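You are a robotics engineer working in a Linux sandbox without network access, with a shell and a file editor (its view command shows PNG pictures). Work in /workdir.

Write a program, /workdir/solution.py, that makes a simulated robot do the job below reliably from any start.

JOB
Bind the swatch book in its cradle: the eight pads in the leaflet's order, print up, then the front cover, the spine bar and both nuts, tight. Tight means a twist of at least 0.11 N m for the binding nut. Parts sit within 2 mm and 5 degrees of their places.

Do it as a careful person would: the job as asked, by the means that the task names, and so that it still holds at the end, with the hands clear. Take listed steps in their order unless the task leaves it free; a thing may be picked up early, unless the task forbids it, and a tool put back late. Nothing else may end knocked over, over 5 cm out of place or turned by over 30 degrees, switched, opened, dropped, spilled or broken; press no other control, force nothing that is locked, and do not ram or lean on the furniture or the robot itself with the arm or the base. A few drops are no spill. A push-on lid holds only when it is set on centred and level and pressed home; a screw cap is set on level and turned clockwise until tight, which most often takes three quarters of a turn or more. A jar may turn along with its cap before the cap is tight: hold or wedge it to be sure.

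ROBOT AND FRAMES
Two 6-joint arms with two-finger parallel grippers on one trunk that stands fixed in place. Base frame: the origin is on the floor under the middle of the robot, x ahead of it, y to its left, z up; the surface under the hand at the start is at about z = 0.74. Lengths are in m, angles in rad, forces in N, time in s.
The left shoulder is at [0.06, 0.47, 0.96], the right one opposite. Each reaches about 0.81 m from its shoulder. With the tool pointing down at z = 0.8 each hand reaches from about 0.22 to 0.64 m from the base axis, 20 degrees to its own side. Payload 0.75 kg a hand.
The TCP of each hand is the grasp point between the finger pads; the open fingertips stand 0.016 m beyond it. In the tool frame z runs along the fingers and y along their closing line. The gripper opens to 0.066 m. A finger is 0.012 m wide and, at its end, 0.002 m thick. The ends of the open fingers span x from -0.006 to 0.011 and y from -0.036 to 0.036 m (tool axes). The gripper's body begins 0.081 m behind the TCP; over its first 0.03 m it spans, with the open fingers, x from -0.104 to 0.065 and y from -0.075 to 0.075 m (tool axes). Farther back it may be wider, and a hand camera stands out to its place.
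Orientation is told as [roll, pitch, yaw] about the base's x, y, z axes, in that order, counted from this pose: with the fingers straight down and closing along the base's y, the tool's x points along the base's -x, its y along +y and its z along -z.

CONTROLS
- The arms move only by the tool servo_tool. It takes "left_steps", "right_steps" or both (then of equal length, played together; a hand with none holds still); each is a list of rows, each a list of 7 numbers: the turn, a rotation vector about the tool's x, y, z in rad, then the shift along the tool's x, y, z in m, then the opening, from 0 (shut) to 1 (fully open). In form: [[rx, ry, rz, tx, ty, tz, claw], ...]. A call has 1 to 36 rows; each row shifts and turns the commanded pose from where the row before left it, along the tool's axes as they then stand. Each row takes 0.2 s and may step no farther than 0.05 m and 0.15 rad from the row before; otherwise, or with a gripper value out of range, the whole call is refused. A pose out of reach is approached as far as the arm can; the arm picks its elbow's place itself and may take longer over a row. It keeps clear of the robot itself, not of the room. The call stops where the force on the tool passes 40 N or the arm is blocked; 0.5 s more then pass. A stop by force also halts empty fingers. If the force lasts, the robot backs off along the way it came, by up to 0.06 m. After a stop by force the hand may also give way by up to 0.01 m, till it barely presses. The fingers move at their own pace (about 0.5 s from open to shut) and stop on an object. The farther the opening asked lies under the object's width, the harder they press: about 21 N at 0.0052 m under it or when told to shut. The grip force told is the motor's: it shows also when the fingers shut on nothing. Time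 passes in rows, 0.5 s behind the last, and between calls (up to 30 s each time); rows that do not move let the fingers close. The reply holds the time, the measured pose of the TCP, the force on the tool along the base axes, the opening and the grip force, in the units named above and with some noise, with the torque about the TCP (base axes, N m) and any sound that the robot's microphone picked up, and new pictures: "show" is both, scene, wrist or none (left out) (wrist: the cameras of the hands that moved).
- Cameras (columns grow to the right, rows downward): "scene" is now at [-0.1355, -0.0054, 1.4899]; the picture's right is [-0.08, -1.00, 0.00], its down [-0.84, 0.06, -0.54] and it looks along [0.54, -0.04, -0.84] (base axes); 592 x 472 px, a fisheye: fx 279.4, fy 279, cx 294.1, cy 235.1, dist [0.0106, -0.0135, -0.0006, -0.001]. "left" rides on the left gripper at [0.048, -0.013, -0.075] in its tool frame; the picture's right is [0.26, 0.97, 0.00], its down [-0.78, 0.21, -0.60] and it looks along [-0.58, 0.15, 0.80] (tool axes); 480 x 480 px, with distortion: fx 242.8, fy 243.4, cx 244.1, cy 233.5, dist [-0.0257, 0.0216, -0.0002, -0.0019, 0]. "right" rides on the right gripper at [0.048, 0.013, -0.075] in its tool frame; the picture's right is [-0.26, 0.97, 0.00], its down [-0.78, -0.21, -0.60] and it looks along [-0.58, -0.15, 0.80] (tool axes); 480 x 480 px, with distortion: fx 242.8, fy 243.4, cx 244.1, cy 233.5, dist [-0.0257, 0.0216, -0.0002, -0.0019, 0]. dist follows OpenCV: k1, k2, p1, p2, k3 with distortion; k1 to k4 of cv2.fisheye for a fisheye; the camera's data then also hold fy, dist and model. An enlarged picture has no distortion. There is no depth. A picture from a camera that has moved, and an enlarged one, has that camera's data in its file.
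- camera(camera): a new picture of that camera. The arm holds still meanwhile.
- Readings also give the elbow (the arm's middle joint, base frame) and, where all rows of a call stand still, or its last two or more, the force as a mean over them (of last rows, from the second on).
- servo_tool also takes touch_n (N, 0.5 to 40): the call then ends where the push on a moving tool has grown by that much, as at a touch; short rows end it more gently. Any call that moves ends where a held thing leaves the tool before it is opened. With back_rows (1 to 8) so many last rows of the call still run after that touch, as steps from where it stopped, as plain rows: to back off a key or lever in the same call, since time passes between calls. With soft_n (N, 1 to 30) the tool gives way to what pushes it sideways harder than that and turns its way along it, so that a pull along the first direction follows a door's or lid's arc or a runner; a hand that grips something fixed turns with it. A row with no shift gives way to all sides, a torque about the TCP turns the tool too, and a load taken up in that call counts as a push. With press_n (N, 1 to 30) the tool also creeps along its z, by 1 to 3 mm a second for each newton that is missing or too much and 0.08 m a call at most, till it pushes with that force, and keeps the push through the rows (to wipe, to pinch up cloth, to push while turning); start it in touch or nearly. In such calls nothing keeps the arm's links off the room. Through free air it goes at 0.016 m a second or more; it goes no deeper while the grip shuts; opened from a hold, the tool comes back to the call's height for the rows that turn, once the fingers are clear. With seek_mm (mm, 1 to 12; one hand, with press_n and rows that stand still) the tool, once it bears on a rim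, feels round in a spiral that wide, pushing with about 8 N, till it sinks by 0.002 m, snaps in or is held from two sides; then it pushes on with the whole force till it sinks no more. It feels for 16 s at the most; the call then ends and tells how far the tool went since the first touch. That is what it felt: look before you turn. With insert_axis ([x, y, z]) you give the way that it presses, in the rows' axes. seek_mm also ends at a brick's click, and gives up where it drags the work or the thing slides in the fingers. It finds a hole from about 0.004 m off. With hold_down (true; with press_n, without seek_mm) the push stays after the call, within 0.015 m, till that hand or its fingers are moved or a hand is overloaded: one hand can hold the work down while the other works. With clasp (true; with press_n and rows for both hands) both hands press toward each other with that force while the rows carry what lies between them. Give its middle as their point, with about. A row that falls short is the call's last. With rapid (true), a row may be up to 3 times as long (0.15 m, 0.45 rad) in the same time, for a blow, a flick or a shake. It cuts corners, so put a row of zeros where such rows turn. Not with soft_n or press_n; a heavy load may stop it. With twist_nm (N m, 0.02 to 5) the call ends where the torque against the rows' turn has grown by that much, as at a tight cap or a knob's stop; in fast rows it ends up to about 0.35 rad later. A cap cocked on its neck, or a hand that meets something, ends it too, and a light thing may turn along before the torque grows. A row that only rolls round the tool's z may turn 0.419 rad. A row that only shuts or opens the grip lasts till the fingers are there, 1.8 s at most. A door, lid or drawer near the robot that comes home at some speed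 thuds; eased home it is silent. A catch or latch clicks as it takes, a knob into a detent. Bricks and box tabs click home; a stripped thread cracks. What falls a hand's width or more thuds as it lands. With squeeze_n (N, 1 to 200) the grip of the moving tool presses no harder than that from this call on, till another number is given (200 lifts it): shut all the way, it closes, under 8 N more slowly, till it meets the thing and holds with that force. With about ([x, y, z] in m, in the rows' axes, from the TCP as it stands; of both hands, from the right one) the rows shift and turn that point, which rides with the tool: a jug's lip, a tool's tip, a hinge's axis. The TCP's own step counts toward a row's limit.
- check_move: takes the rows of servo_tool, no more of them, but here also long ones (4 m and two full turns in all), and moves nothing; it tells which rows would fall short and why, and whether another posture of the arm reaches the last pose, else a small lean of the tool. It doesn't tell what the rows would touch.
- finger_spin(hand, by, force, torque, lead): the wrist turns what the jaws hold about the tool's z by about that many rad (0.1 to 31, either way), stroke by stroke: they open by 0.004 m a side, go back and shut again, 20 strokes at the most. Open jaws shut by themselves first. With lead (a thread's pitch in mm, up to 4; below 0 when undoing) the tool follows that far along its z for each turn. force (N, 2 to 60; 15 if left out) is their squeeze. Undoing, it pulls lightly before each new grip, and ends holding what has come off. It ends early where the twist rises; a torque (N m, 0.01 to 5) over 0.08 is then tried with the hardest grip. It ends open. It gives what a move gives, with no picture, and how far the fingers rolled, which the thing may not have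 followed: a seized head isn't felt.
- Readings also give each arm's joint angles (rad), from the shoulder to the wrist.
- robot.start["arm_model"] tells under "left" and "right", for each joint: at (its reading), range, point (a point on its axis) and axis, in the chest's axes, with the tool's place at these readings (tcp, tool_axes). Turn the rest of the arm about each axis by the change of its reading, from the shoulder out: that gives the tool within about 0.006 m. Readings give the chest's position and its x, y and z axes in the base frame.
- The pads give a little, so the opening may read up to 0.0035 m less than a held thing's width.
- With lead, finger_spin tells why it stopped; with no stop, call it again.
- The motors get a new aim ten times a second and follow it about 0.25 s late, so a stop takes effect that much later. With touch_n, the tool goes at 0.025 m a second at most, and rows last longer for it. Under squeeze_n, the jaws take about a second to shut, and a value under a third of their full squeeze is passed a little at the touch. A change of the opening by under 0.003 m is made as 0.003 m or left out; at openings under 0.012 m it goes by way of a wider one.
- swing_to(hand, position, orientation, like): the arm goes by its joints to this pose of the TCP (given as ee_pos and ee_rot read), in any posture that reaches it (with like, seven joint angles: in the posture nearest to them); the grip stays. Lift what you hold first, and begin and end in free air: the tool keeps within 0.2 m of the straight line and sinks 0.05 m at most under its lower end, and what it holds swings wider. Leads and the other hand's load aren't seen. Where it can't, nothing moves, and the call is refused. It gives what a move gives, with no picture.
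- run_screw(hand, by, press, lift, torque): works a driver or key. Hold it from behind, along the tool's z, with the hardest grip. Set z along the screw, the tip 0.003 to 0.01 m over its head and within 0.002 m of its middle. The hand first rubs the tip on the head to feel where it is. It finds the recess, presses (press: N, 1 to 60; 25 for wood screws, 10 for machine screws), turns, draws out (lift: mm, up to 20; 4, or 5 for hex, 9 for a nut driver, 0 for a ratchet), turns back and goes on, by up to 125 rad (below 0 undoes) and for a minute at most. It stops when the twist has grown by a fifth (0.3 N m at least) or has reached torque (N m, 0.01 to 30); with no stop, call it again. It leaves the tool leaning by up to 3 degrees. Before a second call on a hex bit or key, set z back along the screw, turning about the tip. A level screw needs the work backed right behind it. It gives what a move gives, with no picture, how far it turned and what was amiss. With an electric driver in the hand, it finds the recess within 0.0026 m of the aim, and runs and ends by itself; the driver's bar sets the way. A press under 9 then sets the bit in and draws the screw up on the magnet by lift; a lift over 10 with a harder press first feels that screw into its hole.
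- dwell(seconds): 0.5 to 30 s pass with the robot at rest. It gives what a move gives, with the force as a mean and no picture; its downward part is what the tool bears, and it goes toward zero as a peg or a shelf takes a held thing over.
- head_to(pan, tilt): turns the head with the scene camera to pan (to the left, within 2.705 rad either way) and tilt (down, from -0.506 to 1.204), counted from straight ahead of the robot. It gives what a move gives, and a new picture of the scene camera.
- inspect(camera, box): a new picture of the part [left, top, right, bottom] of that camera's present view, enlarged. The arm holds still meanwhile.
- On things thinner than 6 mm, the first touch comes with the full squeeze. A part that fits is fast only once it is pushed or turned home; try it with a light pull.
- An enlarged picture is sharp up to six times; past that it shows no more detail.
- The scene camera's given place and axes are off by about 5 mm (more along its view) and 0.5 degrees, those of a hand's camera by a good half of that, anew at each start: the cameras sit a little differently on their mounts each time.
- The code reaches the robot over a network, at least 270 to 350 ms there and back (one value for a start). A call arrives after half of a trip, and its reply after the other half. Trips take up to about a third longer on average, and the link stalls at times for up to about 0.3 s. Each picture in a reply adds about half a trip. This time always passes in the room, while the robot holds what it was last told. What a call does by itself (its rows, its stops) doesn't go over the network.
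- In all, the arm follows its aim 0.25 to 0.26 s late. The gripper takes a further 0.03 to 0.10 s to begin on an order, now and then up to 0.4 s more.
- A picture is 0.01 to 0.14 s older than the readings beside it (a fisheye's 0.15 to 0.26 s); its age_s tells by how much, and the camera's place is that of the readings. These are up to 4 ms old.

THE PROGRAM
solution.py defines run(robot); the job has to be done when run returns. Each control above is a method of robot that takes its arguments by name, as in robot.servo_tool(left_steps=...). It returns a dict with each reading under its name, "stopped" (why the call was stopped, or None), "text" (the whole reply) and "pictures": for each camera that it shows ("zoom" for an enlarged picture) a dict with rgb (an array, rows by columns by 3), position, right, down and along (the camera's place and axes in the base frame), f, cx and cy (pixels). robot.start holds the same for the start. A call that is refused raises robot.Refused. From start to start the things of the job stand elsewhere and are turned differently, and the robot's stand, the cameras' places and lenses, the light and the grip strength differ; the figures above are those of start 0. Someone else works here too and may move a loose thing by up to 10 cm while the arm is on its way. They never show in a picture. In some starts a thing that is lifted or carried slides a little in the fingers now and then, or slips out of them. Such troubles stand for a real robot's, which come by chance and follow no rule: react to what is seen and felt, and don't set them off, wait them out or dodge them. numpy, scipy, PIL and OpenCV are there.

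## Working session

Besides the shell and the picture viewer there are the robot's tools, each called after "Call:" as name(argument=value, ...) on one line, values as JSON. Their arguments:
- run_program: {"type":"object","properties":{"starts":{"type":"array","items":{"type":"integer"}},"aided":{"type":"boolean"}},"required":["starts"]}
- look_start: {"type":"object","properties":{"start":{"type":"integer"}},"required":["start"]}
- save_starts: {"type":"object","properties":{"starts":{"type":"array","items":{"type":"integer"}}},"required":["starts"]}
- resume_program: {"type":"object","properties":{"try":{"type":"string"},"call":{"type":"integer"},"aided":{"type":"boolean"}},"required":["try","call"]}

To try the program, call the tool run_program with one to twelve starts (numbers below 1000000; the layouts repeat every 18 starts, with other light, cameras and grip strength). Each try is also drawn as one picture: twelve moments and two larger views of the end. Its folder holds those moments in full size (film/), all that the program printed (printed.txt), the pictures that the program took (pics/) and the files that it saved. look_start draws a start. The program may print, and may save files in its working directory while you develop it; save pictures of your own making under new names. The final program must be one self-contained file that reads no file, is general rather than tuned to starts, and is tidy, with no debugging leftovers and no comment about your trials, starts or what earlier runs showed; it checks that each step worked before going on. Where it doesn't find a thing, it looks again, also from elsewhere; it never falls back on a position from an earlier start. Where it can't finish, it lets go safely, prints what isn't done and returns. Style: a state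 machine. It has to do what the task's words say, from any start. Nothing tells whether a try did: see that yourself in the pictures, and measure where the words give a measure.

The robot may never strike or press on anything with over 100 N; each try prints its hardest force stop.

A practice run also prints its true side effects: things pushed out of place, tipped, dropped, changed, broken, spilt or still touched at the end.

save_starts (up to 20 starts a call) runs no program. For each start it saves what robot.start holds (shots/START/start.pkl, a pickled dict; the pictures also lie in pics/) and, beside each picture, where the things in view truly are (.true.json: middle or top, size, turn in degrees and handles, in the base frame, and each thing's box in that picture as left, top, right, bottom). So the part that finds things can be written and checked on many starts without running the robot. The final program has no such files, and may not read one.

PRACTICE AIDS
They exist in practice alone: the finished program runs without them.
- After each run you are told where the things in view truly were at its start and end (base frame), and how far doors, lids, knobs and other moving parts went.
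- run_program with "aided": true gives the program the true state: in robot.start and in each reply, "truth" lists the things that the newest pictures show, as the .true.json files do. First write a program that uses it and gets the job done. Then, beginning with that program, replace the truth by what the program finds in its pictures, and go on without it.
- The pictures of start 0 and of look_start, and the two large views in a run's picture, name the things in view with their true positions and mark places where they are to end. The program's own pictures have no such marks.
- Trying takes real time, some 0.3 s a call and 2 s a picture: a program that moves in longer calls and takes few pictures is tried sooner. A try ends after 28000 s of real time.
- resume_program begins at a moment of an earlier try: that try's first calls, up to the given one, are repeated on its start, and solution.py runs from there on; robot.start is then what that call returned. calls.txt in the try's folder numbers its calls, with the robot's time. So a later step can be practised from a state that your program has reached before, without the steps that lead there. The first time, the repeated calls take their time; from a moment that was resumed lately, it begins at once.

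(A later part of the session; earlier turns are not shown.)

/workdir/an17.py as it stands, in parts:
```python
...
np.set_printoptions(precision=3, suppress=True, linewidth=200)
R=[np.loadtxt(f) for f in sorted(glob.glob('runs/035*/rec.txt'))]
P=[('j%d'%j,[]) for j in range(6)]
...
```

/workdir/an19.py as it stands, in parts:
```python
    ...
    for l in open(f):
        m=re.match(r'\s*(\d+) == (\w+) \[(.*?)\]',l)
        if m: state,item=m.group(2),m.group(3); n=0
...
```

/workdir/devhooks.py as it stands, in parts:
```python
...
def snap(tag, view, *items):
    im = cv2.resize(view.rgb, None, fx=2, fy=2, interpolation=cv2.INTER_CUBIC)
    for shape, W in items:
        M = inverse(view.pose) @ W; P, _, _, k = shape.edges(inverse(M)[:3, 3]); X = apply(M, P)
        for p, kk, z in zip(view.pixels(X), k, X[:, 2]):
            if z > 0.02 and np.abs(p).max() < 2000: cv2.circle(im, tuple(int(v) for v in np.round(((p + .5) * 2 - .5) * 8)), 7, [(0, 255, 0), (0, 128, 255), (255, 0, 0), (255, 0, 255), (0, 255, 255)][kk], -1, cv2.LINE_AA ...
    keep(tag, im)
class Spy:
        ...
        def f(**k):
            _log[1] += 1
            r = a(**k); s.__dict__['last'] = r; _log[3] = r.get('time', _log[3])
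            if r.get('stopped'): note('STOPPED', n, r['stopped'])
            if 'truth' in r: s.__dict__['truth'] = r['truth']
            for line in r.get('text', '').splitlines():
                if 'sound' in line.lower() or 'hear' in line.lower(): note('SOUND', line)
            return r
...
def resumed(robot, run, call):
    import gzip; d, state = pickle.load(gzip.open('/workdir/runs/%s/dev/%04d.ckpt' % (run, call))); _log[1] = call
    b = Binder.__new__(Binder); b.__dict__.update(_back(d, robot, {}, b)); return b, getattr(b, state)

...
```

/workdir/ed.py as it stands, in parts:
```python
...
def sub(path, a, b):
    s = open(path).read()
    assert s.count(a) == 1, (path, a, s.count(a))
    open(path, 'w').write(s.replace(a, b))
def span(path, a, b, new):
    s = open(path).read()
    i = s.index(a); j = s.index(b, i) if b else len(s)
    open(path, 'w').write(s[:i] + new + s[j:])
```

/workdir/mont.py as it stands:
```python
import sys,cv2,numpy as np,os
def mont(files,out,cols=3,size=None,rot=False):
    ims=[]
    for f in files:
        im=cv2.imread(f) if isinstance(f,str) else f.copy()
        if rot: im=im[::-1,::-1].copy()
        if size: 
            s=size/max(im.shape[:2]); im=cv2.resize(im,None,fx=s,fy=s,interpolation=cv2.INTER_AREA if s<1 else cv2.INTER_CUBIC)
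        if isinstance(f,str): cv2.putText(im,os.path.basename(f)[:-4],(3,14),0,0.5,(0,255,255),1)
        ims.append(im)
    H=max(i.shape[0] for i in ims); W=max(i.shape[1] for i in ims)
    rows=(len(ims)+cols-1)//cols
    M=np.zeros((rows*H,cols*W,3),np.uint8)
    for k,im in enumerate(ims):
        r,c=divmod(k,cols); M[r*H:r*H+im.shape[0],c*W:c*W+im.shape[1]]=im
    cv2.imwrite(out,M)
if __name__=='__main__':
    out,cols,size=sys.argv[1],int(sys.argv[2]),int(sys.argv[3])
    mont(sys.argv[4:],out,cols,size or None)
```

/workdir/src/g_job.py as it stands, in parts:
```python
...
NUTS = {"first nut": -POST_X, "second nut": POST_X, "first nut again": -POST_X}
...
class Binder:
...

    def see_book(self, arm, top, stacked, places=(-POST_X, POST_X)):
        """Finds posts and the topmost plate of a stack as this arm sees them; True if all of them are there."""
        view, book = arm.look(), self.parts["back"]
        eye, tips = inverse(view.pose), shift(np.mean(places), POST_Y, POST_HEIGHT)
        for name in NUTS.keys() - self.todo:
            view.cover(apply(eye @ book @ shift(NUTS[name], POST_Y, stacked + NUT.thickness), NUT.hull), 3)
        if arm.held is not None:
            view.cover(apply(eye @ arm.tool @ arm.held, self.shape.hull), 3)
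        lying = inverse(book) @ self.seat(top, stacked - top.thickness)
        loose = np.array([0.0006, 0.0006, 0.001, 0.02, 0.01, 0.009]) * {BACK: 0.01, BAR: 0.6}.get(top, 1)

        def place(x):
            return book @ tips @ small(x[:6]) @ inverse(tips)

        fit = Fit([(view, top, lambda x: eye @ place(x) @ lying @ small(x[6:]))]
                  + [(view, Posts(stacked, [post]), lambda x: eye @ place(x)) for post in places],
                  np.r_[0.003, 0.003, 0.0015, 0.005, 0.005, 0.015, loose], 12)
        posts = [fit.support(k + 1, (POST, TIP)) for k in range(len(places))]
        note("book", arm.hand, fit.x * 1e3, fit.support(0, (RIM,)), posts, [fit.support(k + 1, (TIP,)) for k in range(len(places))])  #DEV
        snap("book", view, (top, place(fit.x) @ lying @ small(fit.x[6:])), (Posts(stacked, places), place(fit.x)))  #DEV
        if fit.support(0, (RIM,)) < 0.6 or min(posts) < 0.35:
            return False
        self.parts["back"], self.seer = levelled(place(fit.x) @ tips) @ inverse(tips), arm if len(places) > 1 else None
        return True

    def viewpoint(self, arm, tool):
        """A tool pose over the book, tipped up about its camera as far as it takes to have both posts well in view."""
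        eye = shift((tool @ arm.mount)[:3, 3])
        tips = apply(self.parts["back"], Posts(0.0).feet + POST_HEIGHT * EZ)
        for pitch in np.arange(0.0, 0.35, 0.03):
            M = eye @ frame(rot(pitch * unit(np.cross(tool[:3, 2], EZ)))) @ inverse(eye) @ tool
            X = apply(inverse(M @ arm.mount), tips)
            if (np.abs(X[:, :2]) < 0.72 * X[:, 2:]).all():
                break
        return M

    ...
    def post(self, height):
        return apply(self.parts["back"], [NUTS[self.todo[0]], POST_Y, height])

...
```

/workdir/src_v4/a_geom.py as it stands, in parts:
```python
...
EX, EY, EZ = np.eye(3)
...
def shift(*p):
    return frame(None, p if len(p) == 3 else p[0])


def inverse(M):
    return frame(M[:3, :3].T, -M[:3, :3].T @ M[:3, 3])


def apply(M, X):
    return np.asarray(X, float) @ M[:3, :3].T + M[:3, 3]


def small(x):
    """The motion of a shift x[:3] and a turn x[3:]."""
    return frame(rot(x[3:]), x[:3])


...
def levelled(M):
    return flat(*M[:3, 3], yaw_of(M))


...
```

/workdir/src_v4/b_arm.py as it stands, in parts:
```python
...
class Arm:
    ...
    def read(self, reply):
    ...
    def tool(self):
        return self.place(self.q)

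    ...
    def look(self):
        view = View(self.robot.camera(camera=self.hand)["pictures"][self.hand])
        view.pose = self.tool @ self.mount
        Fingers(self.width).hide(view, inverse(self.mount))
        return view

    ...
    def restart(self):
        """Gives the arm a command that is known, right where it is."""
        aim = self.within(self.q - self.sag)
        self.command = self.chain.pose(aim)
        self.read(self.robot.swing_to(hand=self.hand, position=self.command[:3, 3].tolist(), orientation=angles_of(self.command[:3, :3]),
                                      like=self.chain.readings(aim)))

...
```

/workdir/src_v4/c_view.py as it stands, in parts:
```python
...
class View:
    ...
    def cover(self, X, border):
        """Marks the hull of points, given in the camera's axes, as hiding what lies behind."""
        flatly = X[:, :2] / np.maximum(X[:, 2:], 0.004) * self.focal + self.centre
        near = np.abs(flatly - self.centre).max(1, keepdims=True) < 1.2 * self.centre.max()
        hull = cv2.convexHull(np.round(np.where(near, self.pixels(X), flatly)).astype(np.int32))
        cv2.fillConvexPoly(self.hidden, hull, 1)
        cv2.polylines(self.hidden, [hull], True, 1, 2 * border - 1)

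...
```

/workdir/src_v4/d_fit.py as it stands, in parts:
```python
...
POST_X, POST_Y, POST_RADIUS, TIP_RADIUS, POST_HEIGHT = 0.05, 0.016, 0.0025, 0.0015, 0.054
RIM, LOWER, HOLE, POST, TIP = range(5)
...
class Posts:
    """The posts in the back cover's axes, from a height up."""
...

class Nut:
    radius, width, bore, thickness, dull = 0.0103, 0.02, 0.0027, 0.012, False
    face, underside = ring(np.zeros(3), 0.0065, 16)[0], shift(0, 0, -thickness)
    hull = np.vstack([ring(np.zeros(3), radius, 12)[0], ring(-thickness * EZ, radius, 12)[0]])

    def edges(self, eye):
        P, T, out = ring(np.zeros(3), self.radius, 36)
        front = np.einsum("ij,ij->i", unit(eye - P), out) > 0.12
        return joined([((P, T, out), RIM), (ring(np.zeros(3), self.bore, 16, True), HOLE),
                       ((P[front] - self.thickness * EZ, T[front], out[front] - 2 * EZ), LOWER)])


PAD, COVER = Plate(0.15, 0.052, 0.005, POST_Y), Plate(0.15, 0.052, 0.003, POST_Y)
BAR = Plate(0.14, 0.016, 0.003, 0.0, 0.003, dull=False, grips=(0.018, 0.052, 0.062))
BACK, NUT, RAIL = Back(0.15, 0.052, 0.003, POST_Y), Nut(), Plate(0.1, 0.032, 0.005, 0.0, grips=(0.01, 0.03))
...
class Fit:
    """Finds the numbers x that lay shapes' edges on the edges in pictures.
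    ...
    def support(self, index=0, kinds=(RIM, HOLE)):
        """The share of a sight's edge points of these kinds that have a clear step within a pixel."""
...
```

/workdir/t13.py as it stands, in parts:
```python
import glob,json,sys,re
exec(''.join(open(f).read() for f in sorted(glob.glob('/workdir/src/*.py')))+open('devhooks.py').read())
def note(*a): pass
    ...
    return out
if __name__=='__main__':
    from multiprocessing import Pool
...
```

```bash
cd /workdir/runs/043_start65/dev; awk '$1>=507 && $1<=556' ../log.txt | cut -c1-150; ls | awk -F_ '$1>=507 && $1<=556' | tr '\n' ' '; python3 ../../../mont.py /workdir/tmp/m.png 2 800 $(ls *jpg | awk -F_ '$1>=507 && $1<=556' | grep -E "down|touch|book|sunk")
```

```text
 507 survey [] {'back': [0.627, -0.065, 0.766]} [array([ 681.45, -387.64,  751.8 ]), array([ 572.41, -446.78,  751.77])]
 507 == choose_nut ['first nut'] t=1143 real=1080
 507 nut plan 7.686 right True [45. 60. 30.]
 507 == pick ['first nut'] t=1143 real=1082
 509 above right [-1.07  4.06 -0.01 -0.01  0.02  0.  ] 1  [254.68 251.96 184.03]
 510   hover [ -1.19  -0.06  -0.63 -14.35   4.05  -6.67]
 511 down right [ 1.47 -1.12  0.1   0.14 -0.26 -0.  ] 1  None
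 512   sink [ 677.6  -386.28  744.32] 0
 513   sink [ 678.92 -386.42  743.42] 0.7939
 514   sink [ 679.57 -386.53  743.73] 2.306
 515   sink [ 679.66 -386.51  743.58] 3.436
 516   sink [ 679.92 -386.61  743.35] 4.407
 517   sink [ 680.16 -386.87  743.32] 5.577
 518 at grasp [ 0.5   1.63 -1.24  4.42 18.34 -5.81]
 519 width 0.0177
 521 held right [ 0.08 -2.22  0.04 -0.03 -0.74 -0.  ] 1  None
 521 == set_nut ['first nut'] t=1175 real=1099
 525 held right [-0.09 -0.04  0.06 -0.08 -0.42 -0.  ] 1  None
 526   hover [ 2.86 -1.26  4.59  8.58 -8.9  -5.91]
 527   hover [-1.   -0.47 -2.84  3.33 -6.06 -6.45]
 528   dip [617.36 -28.96 818.89] 1.708 [1.9 1.2 2.9]
 529   dip [616.21 -29.08 815.26] 2.079 [0.3 1.2 2.2]
 530   dip [615.22 -29.74 810.44] 1.254 [-0.3  0.3  1.7]
 531   dip [613.68 -29.39 806.19] 1.013 [-3.1 -1.9  1.4]
 532   dip [613.44 -29.9  804.61] 3.286 [-2.3 -1.6  4.9]
 533   dip [613.69 -29.87 804.45] 5.394 [-6.4 -7.1  6.2]
 534   dip [613.82 -29.79 804.42] 7.473 [-8.2 -8.8  7.6]
 535   dip [613.96 -29.67 804.43] 8.011 [-8.7 -6.6  6.6]
 536 touch -4.911
 540 held right [-0.04 -0.01  0.06  0.12 -0.78 -0.  ] 1  None
 541 book right [  2.12  -0.97   1.32   0.03   1.87 -10.5   -0.23  -0.16   0.32   1.2    3.91   0.47] 0.9677 [1.0] [1.0]
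 543   hover [-3.73 -0.12 -6.94 -9.6   4.02 -7.65]
 544   hover [ 1.28  0.15  2.84 -5.14  0.8  -7.86]
 545   hover [-0.37 -1.1  -1.13 -7.88  3.2  -7.97]
 546   hover [ 0.52 -1.34 -0.63 -9.92  4.75 -9.23]
 547   hover [-0.53  0.55  1.11 -4.09 -1.39 -8.16]
 548   hover [-0.06  0.07 -1.24 -8.42  1.37 -8.19]
 549   dip [642.17 -16.46 821.64] 0 [1.5 2.2 1.5]
 550   dip [640.9  -17.11 816.09] 0 [-7.5 -7.4  4.3]
 551   dip [641.06 -17.06 815.97] 3.885 [-9.9 -9.3  5.3]
 552   dip [641.68 -16.66 815.6 ] 7.508 [-10.1  -8.5   7.7]
 553 TRIAL right -0.1699 [ 0.35  0.15 -5.86]
0507_109_plan.jpg 0509_110_above.jpg 0511_111_down.jpg 0521_112_held.jpg 0525_113_held.jpg 0537_114_touch.jpg 0540_115_held.jpg 0541_116_book.jpg 0554_117_sunk.jpg 
```

View /workdir/tmp/m.png

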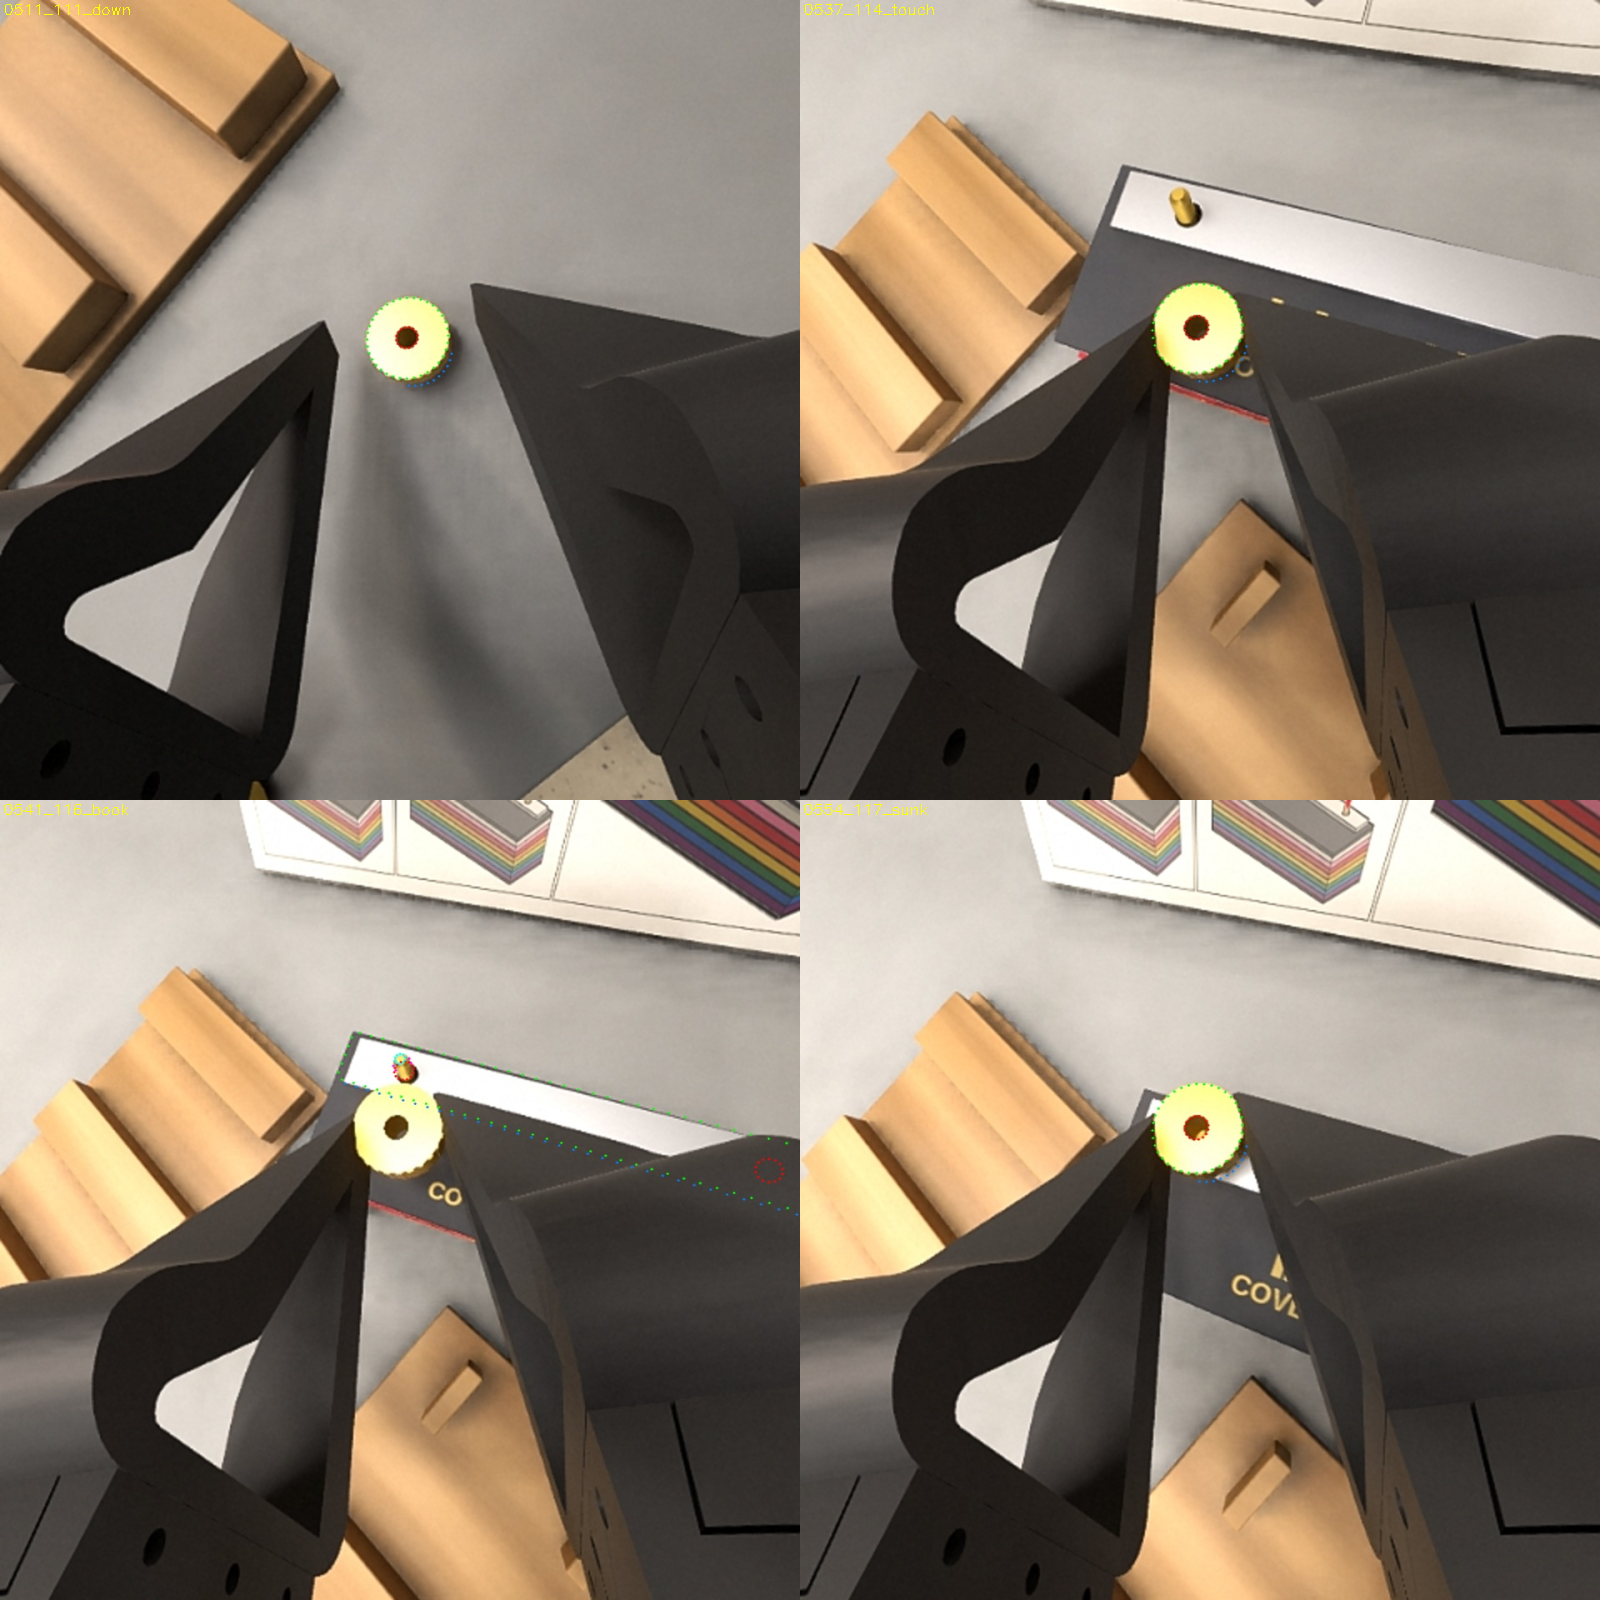

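```bash
cd /workdir; ls runs/043_start70/pics | wc -l; ls runs/043_start70/pics | grep png | tail -5; ls runs/043_start54/pics | grep png | tail -3;  grep -c . runs/043_start70/calls.txt; sed -n '600,608p' runs/043_start70/calls.txt; cat runs/043_start70/pics/$(ls runs/043_start70/pics | grep json | tail -1); cat src/a_geom.py | sed -n 1,153p; cat dev.py | head -40
```

```text
596
950_right.png
965_right.png
977_right.png
978_right.png
989_right.png
911_right.png
913_right.png
918_zoom.png
1628
600 1422.9 s servo_tool
601 1423.2 s camera
602 1425.2 s servo_tool
603 1427.5 s servo_tool
604 1427.8 s camera
605 1428.3 s camera
606 1430.7 s servo_tool
607 1434.5 s servo_tool
608 1438.4 s servo_tool
{"position": [0.5764, -0.0032, 0.9234], "right": [0.3762, -0.8854, -0.2733], "down": [-0.926, -0.3487, -0.1452], "along": [0.0333, 0.3077, -0.9509], "f": 242.8, "cx": 244.1, "cy": 233.5, "fy": 243.4, "dist": [-0.0257, 0.0216, -0.0002, -0.0019, 0], "model": "radial", "age_s": 0.028}"""Binds the swatch book: eight pads, the front cover, the spine bar and two nuts."""
import cv2
import numpy as np
from scipy.optimize import least_squares, linear_sum_assignment

# ---------------------------------------------------------------- geometry

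EX, EY, EZ = np.eye(3)
TOOL_DOWN = np.diag([-1.0, 1.0, -1.0])


def unit(v):
    return v / (np.linalg.norm(v, axis=-1, keepdims=True) + 1e-12)


def rot(w):
    return cv2.Rodrigues(np.asarray(w, float))[0]


def rotvec(R):
    v = 0.5 * np.array([R[2, 1] - R[1, 2], R[0, 2] - R[2, 0], R[1, 0] - R[0, 1]])
    s, c = np.linalg.norm(v), 0.5 * (np.trace(R) - 1)
    if c < -0.99:
        return cv2.Rodrigues(np.ascontiguousarray(R))[0].ravel()
    return v * (np.arctan2(s, c) / s if s > 1e-9 else 1.0)


def frame(R=None, p=(0, 0, 0)):
    M = np.eye(4)
    if R is not None:
        M[:3, :3] = R
    M[:3, 3] = p
    return M


def shift(*p):
    return frame(None, p if len(p) == 3 else p[0])


def inverse(M):
    return frame(M[:3, :3].T, -M[:3, :3].T @ M[:3, 3])


def apply(M, X):
    return np.asarray(X, float) @ M[:3, :3].T + M[:3, 3]


def small(x):
    """The motion of a shift x[:3] and a turn x[3:]."""
    return frame(rot(x[3:]), x[:3])


def gap(A, B):
    """The motion that leads from A to B, in the axes of A."""
    D = inverse(A) @ B
    return np.r_[D[:3, 3], rotvec(D[:3, :3])]


def flat(x, y, z, yaw):
    return frame(rot(yaw * EZ), (x, y, z))


def yaw_of(M):
    return np.arctan2(M[1, 0], M[0, 0])


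def between(A, B, share):
    """The pose that lies a share of the straight way from A to B."""
    return frame(A[:3, :3] @ rot(share * rotvec(A[:3, :3].T @ B[:3, :3])), A[:3, 3] + share * (B - A)[:3, 3])


def levelled(M):
    return flat(*M[:3, 3], yaw_of(M))


def tilt_of(M):
    return np.arccos(np.clip(M[2, 2], -1, 1))


def wrap(a):
    return (a + np.pi) % (2 * np.pi) - np.pi


def angles_of(R):
    A = R @ TOOL_DOWN
    return [float(np.arctan2(A[2, 1], A[2, 2])), float(-np.arcsin(A[2, 0])), float(np.arctan2(A[1, 0], A[0, 0]))]


def from_angles(a):
    return rot(a[2] * EZ) @ rot(a[1] * EY) @ rot(a[0] * EX) @ TOOL_DOWN


def leaning(azimuth, lean, side=0.0):
    """Tool axes with the fingers leaning toward an azimuth, the camera on top, the closing line tipped by side."""
    ahead = np.array([np.cos(azimuth), np.sin(azimuth), 0.0])
    z = np.sin(lean) * ahead - np.cos(lean) * EZ
    x = np.cos(lean) * ahead + np.sin(lean) * EZ
    return rot(side * ahead) @ np.column_stack([x, np.cross(z, x), z])


class Chain:
    """Kinematics of one arm. Joint angles are signed so that both arms follow the same formulas."""

    MOVING = [0, 1, 3, 4, 5, 6]

    def __init__(self, start, hand):
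        model = start["arm_model"][hand]
        point = np.array(model["point"]) + np.round(start["chest position"], 3)
        mirror = np.sign(model["axis"][0][2])
        self.sign = np.array([mirror, 1, 1, mirror, 1, mirror])
        self.range = np.sort(np.array(model["range"])[self.MOVING] * self.sign[:, None], axis=1)
        self.shoulder = point[1]
        upper = point[3] - point[1]
        self.upper = np.linalg.norm(upper)
        self.crook = np.arctan2(upper @ np.cross(model["axis"][1], EZ), upper[2]) - model["at"][1]
        self.fore = np.linalg.norm(point[5] - point[3])
        self.hand = np.linalg.norm(np.array(model["tcp"]) - model["point"][5])

    def joints(self, readings):
        return np.array(readings)[self.MOVING] * self.sign

    def readings(self, q):
        return [float(a) for a in np.insert(q * self.sign, 2, 0.0)]

    def links(self, q):
        """The tool's pose, and a point and the direction of each joint's axis."""
        turn = rot(q[0] * EZ)
        elbow = self.shoulder + self.upper * turn @ [np.sin(q[1] + self.crook), 0, np.cos(q[1] + self.crook)]
        fore = turn @ rot((q[1] + q[2]) * EY)
        wrist = elbow + self.fore * fore[:, 2]
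        rolled = fore @ rot(q[3] * EZ)
        R = rolled @ rot(q[4] * EY) @ rot(q[5] * EZ)
        points = np.array([self.shoulder, self.shoulder, elbow, wrist, wrist, wrist])
        axes = np.array([EZ, turn[:, 1], turn[:, 1], fore[:, 2], rolled[:, 1], R[:, 2]])
        return frame(R, wrist + self.hand * R[:, 2]), points, axes

    def pose(self, q):
        return self.links(q)[0]

    def jacobian(self, q):
        M, points, axes = self.links(q)
        return np.vstack([np.cross(axes, M[:3, 3] - points).T, axes.T])

    def solve(self, M):
        """Joint angles for a pose, elbow up; for one out of reach, those of the nearly straight arm."""
        w = M[:3, 3] - self.hand * M[:3, 2] - self.shoulder
        c = np.clip((w @ w - self.upper ** 2 - self.fore ** 2) / (2 * self.upper * self.fore), -0.9, 0.995)
        bend = np.arccos(c)
        lift = np.arctan2(np.hypot(w[0], w[1]), w[2]) - np.arctan2(self.fore * np.sin(bend), self.upper + self.fore * c)
        waist = np.arctan2(w[1], w[0])
        W = (rot(waist * EZ) @ rot((lift + bend) * EY)).T @ M[:3, :3]
        return np.array([waist, lift - self.crook, bend + self.crook, np.arctan2(W[1, 2], W[0, 2]),
                         np.arccos(np.clip(W[2, 2], -1, 1)), np.arctan2(W[2, 1], -W[2, 0])])
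import glob,pickle,time,sys,json
exec(''.join(open(f).read() for f in sorted(glob.glob('/workdir/src/*.py'))))
from mont import mont
np.set_printoptions(precision=2,suppress=True,linewidth=200)
def note(*a): pass
def keep(*a): pass
def snap(*a): pass
def mkview(d):
    v=View.__new__(View); v.__dict__.update(d); return v
RUNS=['runs/011_start9']+['runs/012_start%d'%s for s in (2,6,11,16,5)]
def draw(view,items,scale=1):
    im=cv2.resize(view.rgb[...,::-1].copy(),None,fx=scale,fy=scale,interpolation=cv2.INTER_CUBIC)
    for shape,M in items:
        P,_,_,k=shape.edges(inverse(M)[:3,3]); X=apply(M,P)
        for p,kk,z in zip(view.pixels(X),k,X[:,2]):
            if z>0.02 and np.abs(p).max()<2000: cv2.circle(im,tuple(int(v) for v in np.round(((p+.5)*scale-.5)*8)),6,[(0,255,0),(255,128,0),(0,0,255),(255,0,255)][kk],-1,cv2.LINE_AA,3)
    return im
```

```bash
cd /workdir; for s in 54 62 65 70; do d=runs/043_start$s; echo $s $(grep -cE "camera|inspect|head_to" $d/calls.txt) $(ls $d/pics | grep -c png); done; ls runs/043_start54/pics | grep png | sort -n | tr '\n' ' ' | cut -c1-600; grep -E "camera|inspect|head_to" runs/043_start54/calls.txt | head -40 | tr '\n' ';'
```

```text
54 173 176
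62 179 182
65 214 217
70 295 298
000_left.png 000_right.png 000_scene.png 005_scene.png 006_zoom.png 007_zoom.png 008_zoom.png 009_zoom.png 013_left.png 015_left.png 017_left.png 019_left.png 022_left.png 024_left.png 027_left.png 032_left.png 041_right.png 043_right.png 044_right.png 047_right.png 049_right.png 052_right.png 054_right.png 059_right.png 064_zoom.png 065_zoom.png 066_zoom.png 069_right.png 071_right.png 074_right.png 079_right.png 082_right.png 085_right.png 089_right.png 100_right.png 102_right.png 106_right.png 111_right.png 114_right.png 121_right.png 124_right.png 136_right.png 140_left.png 143_left.png 15
3 13.6 s head_to;4 14.1 s inspect;5 14.6 s inspect;6 15.1 s inspect;7 15.6 s inspect;10 39.7 s camera;12 42.6 s camera;13 43.1 s camera;15 46.8 s camera;17 51.7 s camera;19 56.0 s camera;21 59.8 s camera;24 76.2 s camera;30 99.8 s camera;32 102.3 s camera;33 102.7 s camera;35 106.1 s camera;37 111.2 s camera;39 115.3 s camera;41 119.1 s camera;44 135.9 s camera;47 152.8 s inspect;48 153.3 s inspect;49 153.7 s inspect;51 164.1 s camera;53 168.5 s camera;55 172.8 s camera;60 180.1 s camera;62 184.4 s camera;65 192.6 s camera;68 195.1 s camera;78 209.2 s camera;80 213.8 s camera;83 222.0 s camera;88 229.4 s camera;90 233.9 s camera;96 253.4 s camera;99 255.9 s camera;110 270.7 s camera;113 281.1 s camera;
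```

```bash
cd /workdir; cat > tmp/p2.py <<'E'
from ed import *
# shapes
sub(D,'''class Nut:
''','''class BarredCover(Plate):
    """The front cover with the spine bar over its holes."""

    def __init__(self):
        super().__init__(COVER.length, COVER.width, COVER.thickness, POST_Y)
        self.holes, self.face = [], self.face[self.face[:, 1] < 0]


class Nut:
''')
# book
span(G,'    def see_book(self','    def viewpoint(','''    def see_book(self, arm, top, stacked, places=(-POST_X, POST_X)):
        """Finds the top of a stack and the posts at some places as this arm sees them; True if all of them are there."""
        view, book = arm.look(), self.parts["back"]
        eye, tips = inverse(view.pose), shift(sum(places), POST_Y, POST_HEIGHT)
        for x in {-POST_X, POST_X} - set(places):
            view.cover(apply(eye @ book @ shift(x, POST_Y, stacked + NUT.thickness), np.vstack([NUT.hull, NUT.hull + 0.005 * EZ])), 3)
        if arm.held is not None:
            view.cover(apply(eye @ arm.tool @ arm.held, self.shape.hull), 3)
        layers = [(top, stacked)] + [(BarredCover(), stacked - BAR.thickness)] * (top is BAR)
        loose = [np.array([0.0006, 0.0006, 0.001, 0.02, 0.01, 0.009]) * {BACK: 0.01, BAR: 0.6}.get(top, 1)] * len(layers)

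        def place(x):
            return book @ tips @ small(x[:6]) @ inverse(tips)

        def lying(x, k):
            shape, height = layers[k]
            return place(x) @ shift(0, POST_Y - shape.hole_y, height) @ small(x[6 * k + 6:6 * k + 12])

        fit = Fit([(view, Posts(stacked, [post]), lambda x: eye @ place(x)) for post in places]
                  + [(view, shape, lambda x, k=k: eye @ lying(x, k)) for k, (shape, _) in enumerate(layers)],
                  np.concatenate([[0.003, 0.003, 0.002, 0.005, 0.005, 0.015], *loose]), 12)
        posts = [fit.support(k, (POST, TIP)) for k in range(len(places))]
        note("book", arm.hand, fit.x[:12] * 1e3, [fit.support(len(places) + k, (RIM,)) for k in range(len(layers))], posts)  #DEV
        snap("book", view, *[(shape, lying(fit.x, k)) for k, (shape, _) in enumerate(layers)], *[(Posts(stacked, places), place(fit.x))] * bool(places))  #DEV
        if fit.support(len(places), (RIM,)) < 0.6 or min(posts, default=1) < 0.35:
            return False
        self.parts["back"], self.seer = levelled(place(fit.x) @ tips) @ inverse(tips), arm if len(places) > 1 else None
        return True

''')
E
cat ed.py; PYTHONPATH=. python3 tmp/p2.py; grep -n -B2 -A3 "def viewpoint" src/g_job.py
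cat > t15.py <<'E'
# offline replay of the looks at the finished stack
import sys,re,glob,json,gzip,pickle,os
src=sys.argv[1]
exec(''.join(open(f).read() for f in sorted(glob.glob(src+'/*.py')))+open('devhooks.py').read())
def note(*a): LOG.append(a)
SN=[]
_snap=snap
def keep(tag,im): SN.append(im)
LOG=[]
class R:
    def camera(s,camera): return {'pictures':{camera:s.pic}}
def load(d):
    calls=[l.split() for l in open(d+'/calls.txt')]
    pics=sorted([f for f in os.listdir(d+'/pics') if f.endswith('png')],key=lambda f:int(f.split('_')[0]))[3:]
    rec=np.loadtxt(d+'/rec.txt'); P={};Q={};i=j=0; last={}
    for c in calls:
        n=int(c[0])
        if c[3] in('camera','inspect','head_to'): P[n]=pics[i]; i+=1; Q[n]=dict(last)
        elif c[3] in('servo_tool','swing_to'): last['left' if rec[j,0] else 'right']=rec[j,1:7]; j+=1
    return P,Q
def picture(d,f):
    p=json.load(open(d+'/pics/'+f[:-3]+'json')); p['rgb']=cv2.imread(d+'/pics/'+f)[...,::-1]; return p
if __name__=='__main__':
  for d in sorted(glob.glob('runs/043_*')):
    P,Q=load(d); L=open(d+'/log.txt').read().splitlines(); r=R(); b=None; n=0
    for k,l in enumerate(L):
        c=int(l.split()[0])
        if '== set_nut' in l:
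            b,_=resumed(r,d[5:],c); n=0; tip=None
        elif '==' in l: b=None
        if b is None: continue
        arm=b.arm
        if ' touch ' in l: tip=b.post(POST_HEIGHT)[2]+float(l.split()[-1])/1e3; b0=b.parts['back']
        if ' book ' in l and n<2:
            n+=1
            arm.q=Q[c][arm.hand]; r.pic=picture(d,P[c]); LOG.clear()
            ok=b.see_book(arm,b.top,b.stacked,[NUTS[b.todo[0]]])
            eye=(arm.tool@arm.mount)[:3,3]; p=b.post(POST_HEIGHT); p2=eye+(p-eye)*(tip-eye[2])/(p[2]-eye[2])
            tr=next(x for x in L[k:] if 'TRIAL' in x); dp=[x for x in L[k:L.index(tr,k)] if 'dip' in x][-1]
            at=np.array(re.search(r'\[(.*?)\]',dp).group(1).split(),float); dep=float(tr.split()[3])
            ax=b.placing[:2,:2].T
            print(d[-2:],c,b.todo[0][:3],arm.hand[0],ok,'seen-felt %5.1f'%((p[2]-tip)*1e3),'ON ' if dep>1.8 else 'off','nut-seen',ax@(at[:2]-p[:2]*1e3),'nut-ray',ax@(at[:2]-p2[:2]*1e3),np.round(LOG[0][3],2))
            if len(sys.argv)>2: cv2.imwrite('tmp/bk_%s_%d.jpg'%(d[-2:],c),SN[-1][...,::-1])
E
python3 t15.py src_v4 2>&1 | tail -30; echo; python3 t15.py src x 2>&1 | tail -30
```

```text
D, F, G, B, E, C, A = 'src/d_fit.py', 'src/f_grasp.py', 'src/g_job.py', 'src/b_arm.py', 'src/e_find.py', 'src/c_view.py', 'src/a_geom.py'
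def sub(path, a, b):
    s = open(path).read()
    assert s.count(a) == 1, (path, a, s.count(a))
    open(path, 'w').write(s.replace(a, b))
def span(path, a, b, new):
    s = open(path).read()
    i = s.index(a); j = s.index(b, i) if b else len(s)
    open(path, 'w').write(s[:i] + new + s[j:])
194-        return True
195-
196:    def viewpoint(self, arm, tool):
197-        """A tool pose over the book, tipped up about its camera as far as it takes to have both posts well in view."""
198-        eye = shift((tool @ arm.mount)[:3, 3])
199-        tips = apply(self.parts["back"], Posts(0.0).feet + POST_HEIGHT * EZ)
54 390 fir r True seen-felt   1.3 ON  nut-seen [-0.53 -0.05] nut-ray [-0.97 -0.25] 1.0
54 542 sec r True seen-felt   0.7 ON  nut-seen [-0.94 -0.36] nut-ray [-1.19 -0.47] 0.98
55 393 fir r True seen-felt   0.5 ON  nut-seen [-0.64 -0.64] nut-ray [-0.87 -0.69] 1.0
56 415 fir l True seen-felt   1.6 ON  nut-seen [-0.32 -0.47] nut-ray [-0.85 -0.29] 0.96
56 574 sec r True seen-felt   1.3 ON  nut-seen [-1.07 -0.11] nut-ray [-1.68 -0.24] 0.96
57 460 fir l True seen-felt  -0.0 ON  nut-seen [-0.36  0.69] nut-ray [-0.35  0.68] 1.0
57 655 sec l True seen-felt  -1.4 ON  nut-seen [-1.21  0.52] nut-ray [-0.54  0.45] 1.0
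58 426 fir r True seen-felt   2.0 ON  nut-seen [-0.91  0.31] nut-ray [-1.77  0.04] 1.0
58 634 sec r True seen-felt   2.6 ON  nut-seen [-0.43  0.07] nut-ray [-1.17 -0.24] 1.0
60 415 fir r True seen-felt   2.1 off nut-seen [-0.18 -0.11] nut-ray [-1.12 -0.42] 1.0
60 440 fir r True seen-felt   1.9 ON  nut-seen [-0.25 -0.16] nut-ray [-1.22 -0.47] 1.0
60 610 sec r True seen-felt   2.1 ON  nut-seen [-0.23  0.73] nut-ray [-1.08  0.48] 1.0
62 471 fir r True seen-felt   0.9 off nut-seen [ 0.14 -1.06] nut-ray [-0.29 -1.1 ] 1.0
62 495 fir r True seen-felt   1.9 off nut-seen [ 1.68 -1.01] nut-ray [ 0.67 -1.12] 1.0
62 661 fir r True seen-felt   2.5 ON  nut-seen [ 0.77 -0.12] nut-ray [-0.36 -0.24] 1.0
62 830 sec r True seen-felt   1.5 ON  nut-seen [ 0.17 -0.16] nut-ray [-0.31 -0.31] 1.0
65 541 fir r True seen-felt   6.2 off nut-seen [ 0.16 -0.17] nut-ray [-3.17 -0.87] 0.97
65 567 fir r True seen-felt   6.8 off nut-seen [0.56 0.39] nut-ray [-3.78 -0.57] 0.91
Traceback (most recent call last):
  File "/workdir/t15.py", line 36, in <module>
    arm.q=Q[c][arm.hand]; r.pic=picture(d,P[c]); LOG.clear()
          ~^^^
KeyError: 730

54 390 fir r True seen-felt   0.5 ON  nut-seen [-0.66 -0.31] nut-ray [-0.85 -0.39] [1.   0.56]
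54 542 sec r True seen-felt   0.1 ON  nut-seen [-1.34 -0.51] nut-ray [-1.37 -0.52] [1.   0.95]
55 393 fir r True seen-felt   0.8 ON  nut-seen [ 0.21 -0.89] nut-ray [-0.16 -0.97] [1.   0.92]
56 415 fir l True seen-felt   1.9 ON  nut-seen [ 0.16 -0.45] nut-ray [-0.48 -0.23] [0.96 0.7 ]
56 574 sec r True seen-felt   1.6 ON  nut-seen [-0.85 -0.04] nut-ray [-1.64 -0.22] [0.96 0.99]
57 460 fir l True seen-felt   0.8 ON  nut-seen [-0.05  0.82] nut-ray [-0.29  0.93] [1.   0.79]
57 655 sec l True seen-felt  -1.0 ON  nut-seen [-0.83  0.39] nut-ray [-0.36  0.33] [1. 1.]
58 426 fir r True seen-felt   2.5 ON  nut-seen [-0.5   0.94] nut-ray [-1.59  0.62] [1.   0.83]
58 634 sec r True seen-felt   2.3 ON  nut-seen [-0.61  0.16] nut-ray [-1.26 -0.11] [1.   0.91]
60 415 fir r True seen-felt   1.6 off nut-seen [-0.17 -0.07] nut-ray [-0.89 -0.31] [1.   0.91]
60 440 fir r True seen-felt   1.2 ON  nut-seen [-0.33 -0.09] nut-ray [-0.92 -0.28] [1.   0.89]
60 610 sec r True seen-felt   4.7 ON  nut-seen [0.69 1.03] nut-ray [-1.21  0.47] [0.98 0.92]
62 471 fir r True seen-felt   0.8 off nut-seen [ 0.42 -0.88] nut-ray [ 0.04 -0.91] [1.   0.98]
62 495 fir r True seen-felt   1.7 off nut-seen [ 1.85 -0.93] nut-ray [ 0.93 -1.03] [1.   0.93]
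62 661 fir r True seen-felt   1.4 ON  nut-seen [ 0.36 -0.  ] nut-ray [-0.28 -0.06] [1.   0.98]
62 830 sec r True seen-felt   1.5 ON  nut-seen [ 0.19 -0.18] nut-ray [-0.31 -0.33] [1.   0.89]
65 541 fir r True seen-felt   2.7 off nut-seen [-0.99 -0.01] nut-ray [-2.39 -0.29] [1.   0.98]
65 567 fir r True seen-felt   2.5 off nut-seen [-1.59  0.34] nut-ray [-3.18  0.  ] [0.74 0.59]
Traceback (most recent call last):
  File "/workdir/t15.py", line 36, in <module>
    arm.q=Q[c][arm.hand]; r.pic=picture(d,P[c]); LOG.clear()
          ~^^^
KeyError: 730
```

```bash
cd /workdir; sed -i "s/if ' book ' in l and n<2:/if re.match(r' *\\\\d+ book ',l) and n<6:/" t15.py; python3 t15.py src x 2>&1 | awk '$1>=62' | cut -c1-120; cat > an20.py <<'E'
import glob,re,numpy as np
from scipy.optimize import minimize
D=[]
for d in sorted(glob.glob('runs/04[23]_*')):
    for l in open(d+'/log.txt'):
        m=re.search(r'nut plan \S+ (\w+) True \[(.*?)\]',l)
        if m: lean,_,az=np.radians(np.array(m.group(2).split(),float))
        m=re.search(r'TRIAL (left|right) (\S+) \[(.*?)\]',l)
        if m:
            dep=float(m.group(2)); v=np.array(m.group(3).split(),float); s=1 if m.group(1)=='right' else -1
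            if dep<-2: continue
            D.append((dep>1.8,v[0]*np.cos(az)+v[1]*np.sin(az),s*(-v[0]*np.sin(az)+v[1]*np.cos(az)),-(v[2]+dep),np.degrees(lean),int(d[5:8]),int(d[-2:])))
D=np.array(D,float)
def nll(p):
    r=np.hypot(D[:,1]-p[0]*(D[:,3]-1.3)-p[1],D[:,2]-p[2]*(D[:,3]-1.3)-p[3]); P=0.02+0.96/(1+np.exp((r-p[4])/abs(p[5])))
    return -np.log(np.where(D[:,0]>0,P,1-P)).sum()
r=minimize(nll,[.4,0,0,0,1.2,.3],method='Nelder-Mead',options=dict(maxiter=5000)); print(len(D),D[:,0].sum(),r.x.round(2),r.fun)
for k in (0,.2,.3,.4,.5,.6):
    q=minimize(lambda p:nll([k,p[0],k*.2,*p[1:]]),[0,0,1.2,.3],method='Nelder-Mead'); print(k,q.x.round(2),round(q.fun,1))
E
python3 an20.py
```

```text
62 471 fir r True seen-felt   0.8 off nut-seen [ 0.42 -0.88] nut-ray [ 0.04 -0.91] [1.   0.98]
62 495 fir r True seen-felt   1.7 off nut-seen [ 1.85 -0.93] nut-ray [ 0.93 -1.03] [1.   0.93]
62 522 fir r True seen-felt   1.2 off nut-seen [ 0.94 -1.71] nut-ray [ 0.44 -1.78] [1.   0.96]
62 547 fir r True seen-felt   0.5 off nut-seen [-0.88  0.5 ] nut-ray [-1.12  0.48] [1.   0.96]
62 570 fir r True seen-felt   0.4 off nut-seen [-0.55  0.04] nut-ray [-0.72  0.01] [1.   0.96]
62 600 fir r True seen-felt   0.7 off nut-seen [-0.96 -0.35] nut-ray [-1.31 -0.39] [0.95 0.94]
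62 661 fir r True seen-felt   1.4 ON  nut-seen [ 0.36 -0.  ] nut-ray [-0.28 -0.06] [1.   0.98]
62 830 sec r True seen-felt   1.5 ON  nut-seen [ 0.19 -0.18] nut-ray [-0.31 -0.33] [1.   0.89]
65 541 fir r True seen-felt   2.7 off nut-seen [-0.99 -0.01] nut-ray [-2.39 -0.29] [1.   0.98]
65 567 fir r True seen-felt   2.5 off nut-seen [-1.59  0.34] nut-ray [-3.18  0.  ] [0.74 0.59]
65 593 fir r True seen-felt   2.3 off nut-seen [ 0.9  -0.11] nut-ray [-0.28 -0.44] [1.   0.98]
65 620 fir r True seen-felt   2.7 off nut-seen [-1.43  0.64] nut-ray [-2.88  0.25] [1.   0.96]
65 643 fir r False seen-felt   2.7 off nut-seen [-0.48  1.74] nut-ray [-1.73  1.35] [0.87 0.74]
65 668 fir r True seen-felt   3.7 off nut-seen [ 0.16 -0.4 ] nut-ray [-1.91 -0.92] [1.   0.98]
66 384 fir r True seen-felt   1.8 ON  nut-seen [ 0.22 -0.13] nut-ray [-0.73 -0.39] [1.   0.96]
66 543 sec r True seen-felt   0.2 ON  nut-seen [-0.3   0.11] nut-ray [-0.36  0.08] [1.   0.99]
69 449 fir r True seen-felt   0.7 ON  nut-seen [0.87 0.53] nut-ray [0.48 0.46] [1.   0.68]
69 718 sec r True seen-felt  -0.2 ON  nut-seen [-0.34  0.15] nut-ray [-0.26  0.17] [1.   0.66]
70 449 fir l True seen-felt   2.7 ON  nut-seen [-0.35 -0.69] nut-ray [-1.28 -0.36] [1.   0.88]
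70 605 sec r True seen-felt  -1.7 off nut-seen [ 1.24 -0.19] nut-ray [ 2.19 -0.14] [1.   0.99]
70 630 sec r True seen-felt  -1.3 off nut-seen [2.78 0.65] nut-ray [3.59 0.81] [1. 1.]
70 653 sec r True seen-felt  -1.4 off nut-seen [2.71 0.02] nut-ray [3.45 0.21] [0.96 1.  ]
70 677 sec r True seen-felt  -1.2 off nut-seen [ 1.44 -0.49] nut-ray [ 2.14 -0.32] [1.   0.95]
70 700 sec r True seen-felt  -1.4 off nut-seen [2.04 1.21] nut-ray [2.72 1.39] [0.96 0.95]
70 723 sec r True seen-felt  -1.5 off nut-seen [ 2.77 -1.52] nut-ray [ 3.68 -1.31] [0.93 0.96]
70 792 sec r True seen-felt  -2.1 off nut-seen [ 2.03 -0.03] nut-ray [3.22 0.12] [1.   0.96]
70 815 sec r True seen-felt  -1.6 off nut-seen [2.55 0.52] nut-ray [3.55 0.72] [1. 1.]
70 839 sec r True seen-felt  -1.6 off nut-seen [3.21 0.26] nut-ray [4.05 0.46] [0.96 0.99]
70 863 sec r True seen-felt  -1.6 off nut-seen [ 1.19 -0.46] nut-ray [ 2.11 -0.27] [0.95 0.96]
70 888 sec r True seen-felt  -1.6 off nut-seen [2.03 1.33] nut-ray [2.83 1.56] [0.98 0.99]
70 915 sec r True seen-felt  -1.5 off nut-seen [ 2.2  -0.85] nut-ray [ 3.12 -0.64] [1.   0.96]
70 978 sec r True seen-felt  -1.7 off nut-seen [ 2.18 -0.28] nut-ray [ 3.19 -0.07] [1.   0.96]
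70 1002 sec r True seen-felt  -1.2 off nut-seen [1.56 0.79] nut-ray [2.3  0.95] [1. 1.]
70 1005 sec r False seen-felt  -1.2 off nut-seen [1.56 0.79] nut-ray [2.09 0.9 ] [0.98 1.  ]
70 1008 sec r True seen-felt  -1.5 off nut-seen [1.76 0.62] nut-ray [2.58 0.79] [0.94 0.96]
70 1031 sec r True seen-felt  -1.7 off nut-seen [0.68 1.07] nut-ray [1.57 1.31] [0.98 1.  ]
70 1054 sec r True seen-felt  -1.6 off nut-seen [1.18 0.09] nut-ray [2.11 0.3 ] [0.98 0.97]
70 1116 sec r True seen-felt  -2.1 off nut-seen [2.25 0.25] nut-ray [3.44 0.46] [1.   0.99]
70 1141 sec r True seen-felt  -1.9 off nut-seen [ 2.61 -0.04] nut-ray [3.74 0.18] [1. 1.]
70 1164 sec r True seen-felt  -1.6 off nut-seen [ 3.03 -1.32] nut-ray [ 3.89 -1.08] [0.96 1.  ]
70 1187 sec r True seen-felt  -1.4 off nut-seen [2.3  0.84] nut-ray [3.13 1.03] [0.94 0.99]
70 1210 sec r True seen-felt  -1.5 off nut-seen [1.96 1.21] nut-ray [2.72 1.4 ] [0.98 0.99]
70 1237 sec r True seen-felt  -1.9 off nut-seen [ 2.47 -0.45] nut-ray [ 3.6 -0.2] [1.   0.97]
70 1301 sec r True seen-felt  -2.0 off nut-seen [1.25 0.85] nut-ray [2.38 1.07] [1.   0.98]
70 1324 sec r True seen-felt  -1.9 off nut-seen [2.7  0.08] nut-ray [3.82 0.31] [1.   0.99]
70 1350 sec r True seen-felt  -1.6 off nut-seen [2.88 0.57] nut-ray [3.72 0.77] [0.94 1.  ]
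70 1375 sec r True seen-felt  -1.3 off nut-seen [ 1.32 -0.86] nut-ray [ 2.07 -0.69] [0.95 1.  ]
70 1400 sec r True seen-felt  -1.5 off nut-seen [2.52 0.29] nut-ray [3.27 0.51] [0.98 0.99]
70 1422 sec r True seen-felt  -1.6 off nut-seen [ 2.01 -1.42] nut-ray [ 2.93 -1.21] [0.93 0.95]
70 1481 sec r True seen-felt  -1.8 off nut-seen [ 1.73 -0.44] nut-ray [ 2.76 -0.23] [0.96 0.99]
70 1505 sec r True seen-felt  -1.6 off nut-seen [ 2.78 -0.27] nut-ray [ 3.7  -0.09] [0.95 0.99]
70 1527 sec r True seen-felt  -1.5 off nut-seen [2.2  1.38] nut-ray [3.03 1.58] [0.96 1.  ]
70 1548 sec r True seen-felt  -1.4 off nut-seen [1.48 0.63] nut-ray [2.3  0.81] [0.95 0.99]
70 1569 sec r True seen-felt  -1.0 off nut-seen [1.22 1.41] nut-ray [1.72 1.54] [0.98 0.99]
70 1593 sec r True seen-felt  -1.8 off nut-seen [ 1.97 -0.68] nut-ray [ 3.03 -0.44] [1.   0.97]
71 380 fir r True seen-felt   1.6 ON  nut-seen [0.7  0.16] nut-ray [-0.03 -0.02] [1.   0.98]
91 34.0 [0.44 0.04 0.42 0.25 1.34 0.29] 25.38978646451808
0 [-0.89 -0.04  0.92  0.47] 47.4
0.2 [-0.26  0.08  0.93  0.36] 38.4
0.3 [-0.09  0.15  1.07  0.31] 32.7
0.4 [0.02 0.17 1.2  0.31] 29.2
0.5 [0.09 0.16 1.32 0.33] 27.9
0.6 [0.14 0.19 1.43 0.38] 28.1
```

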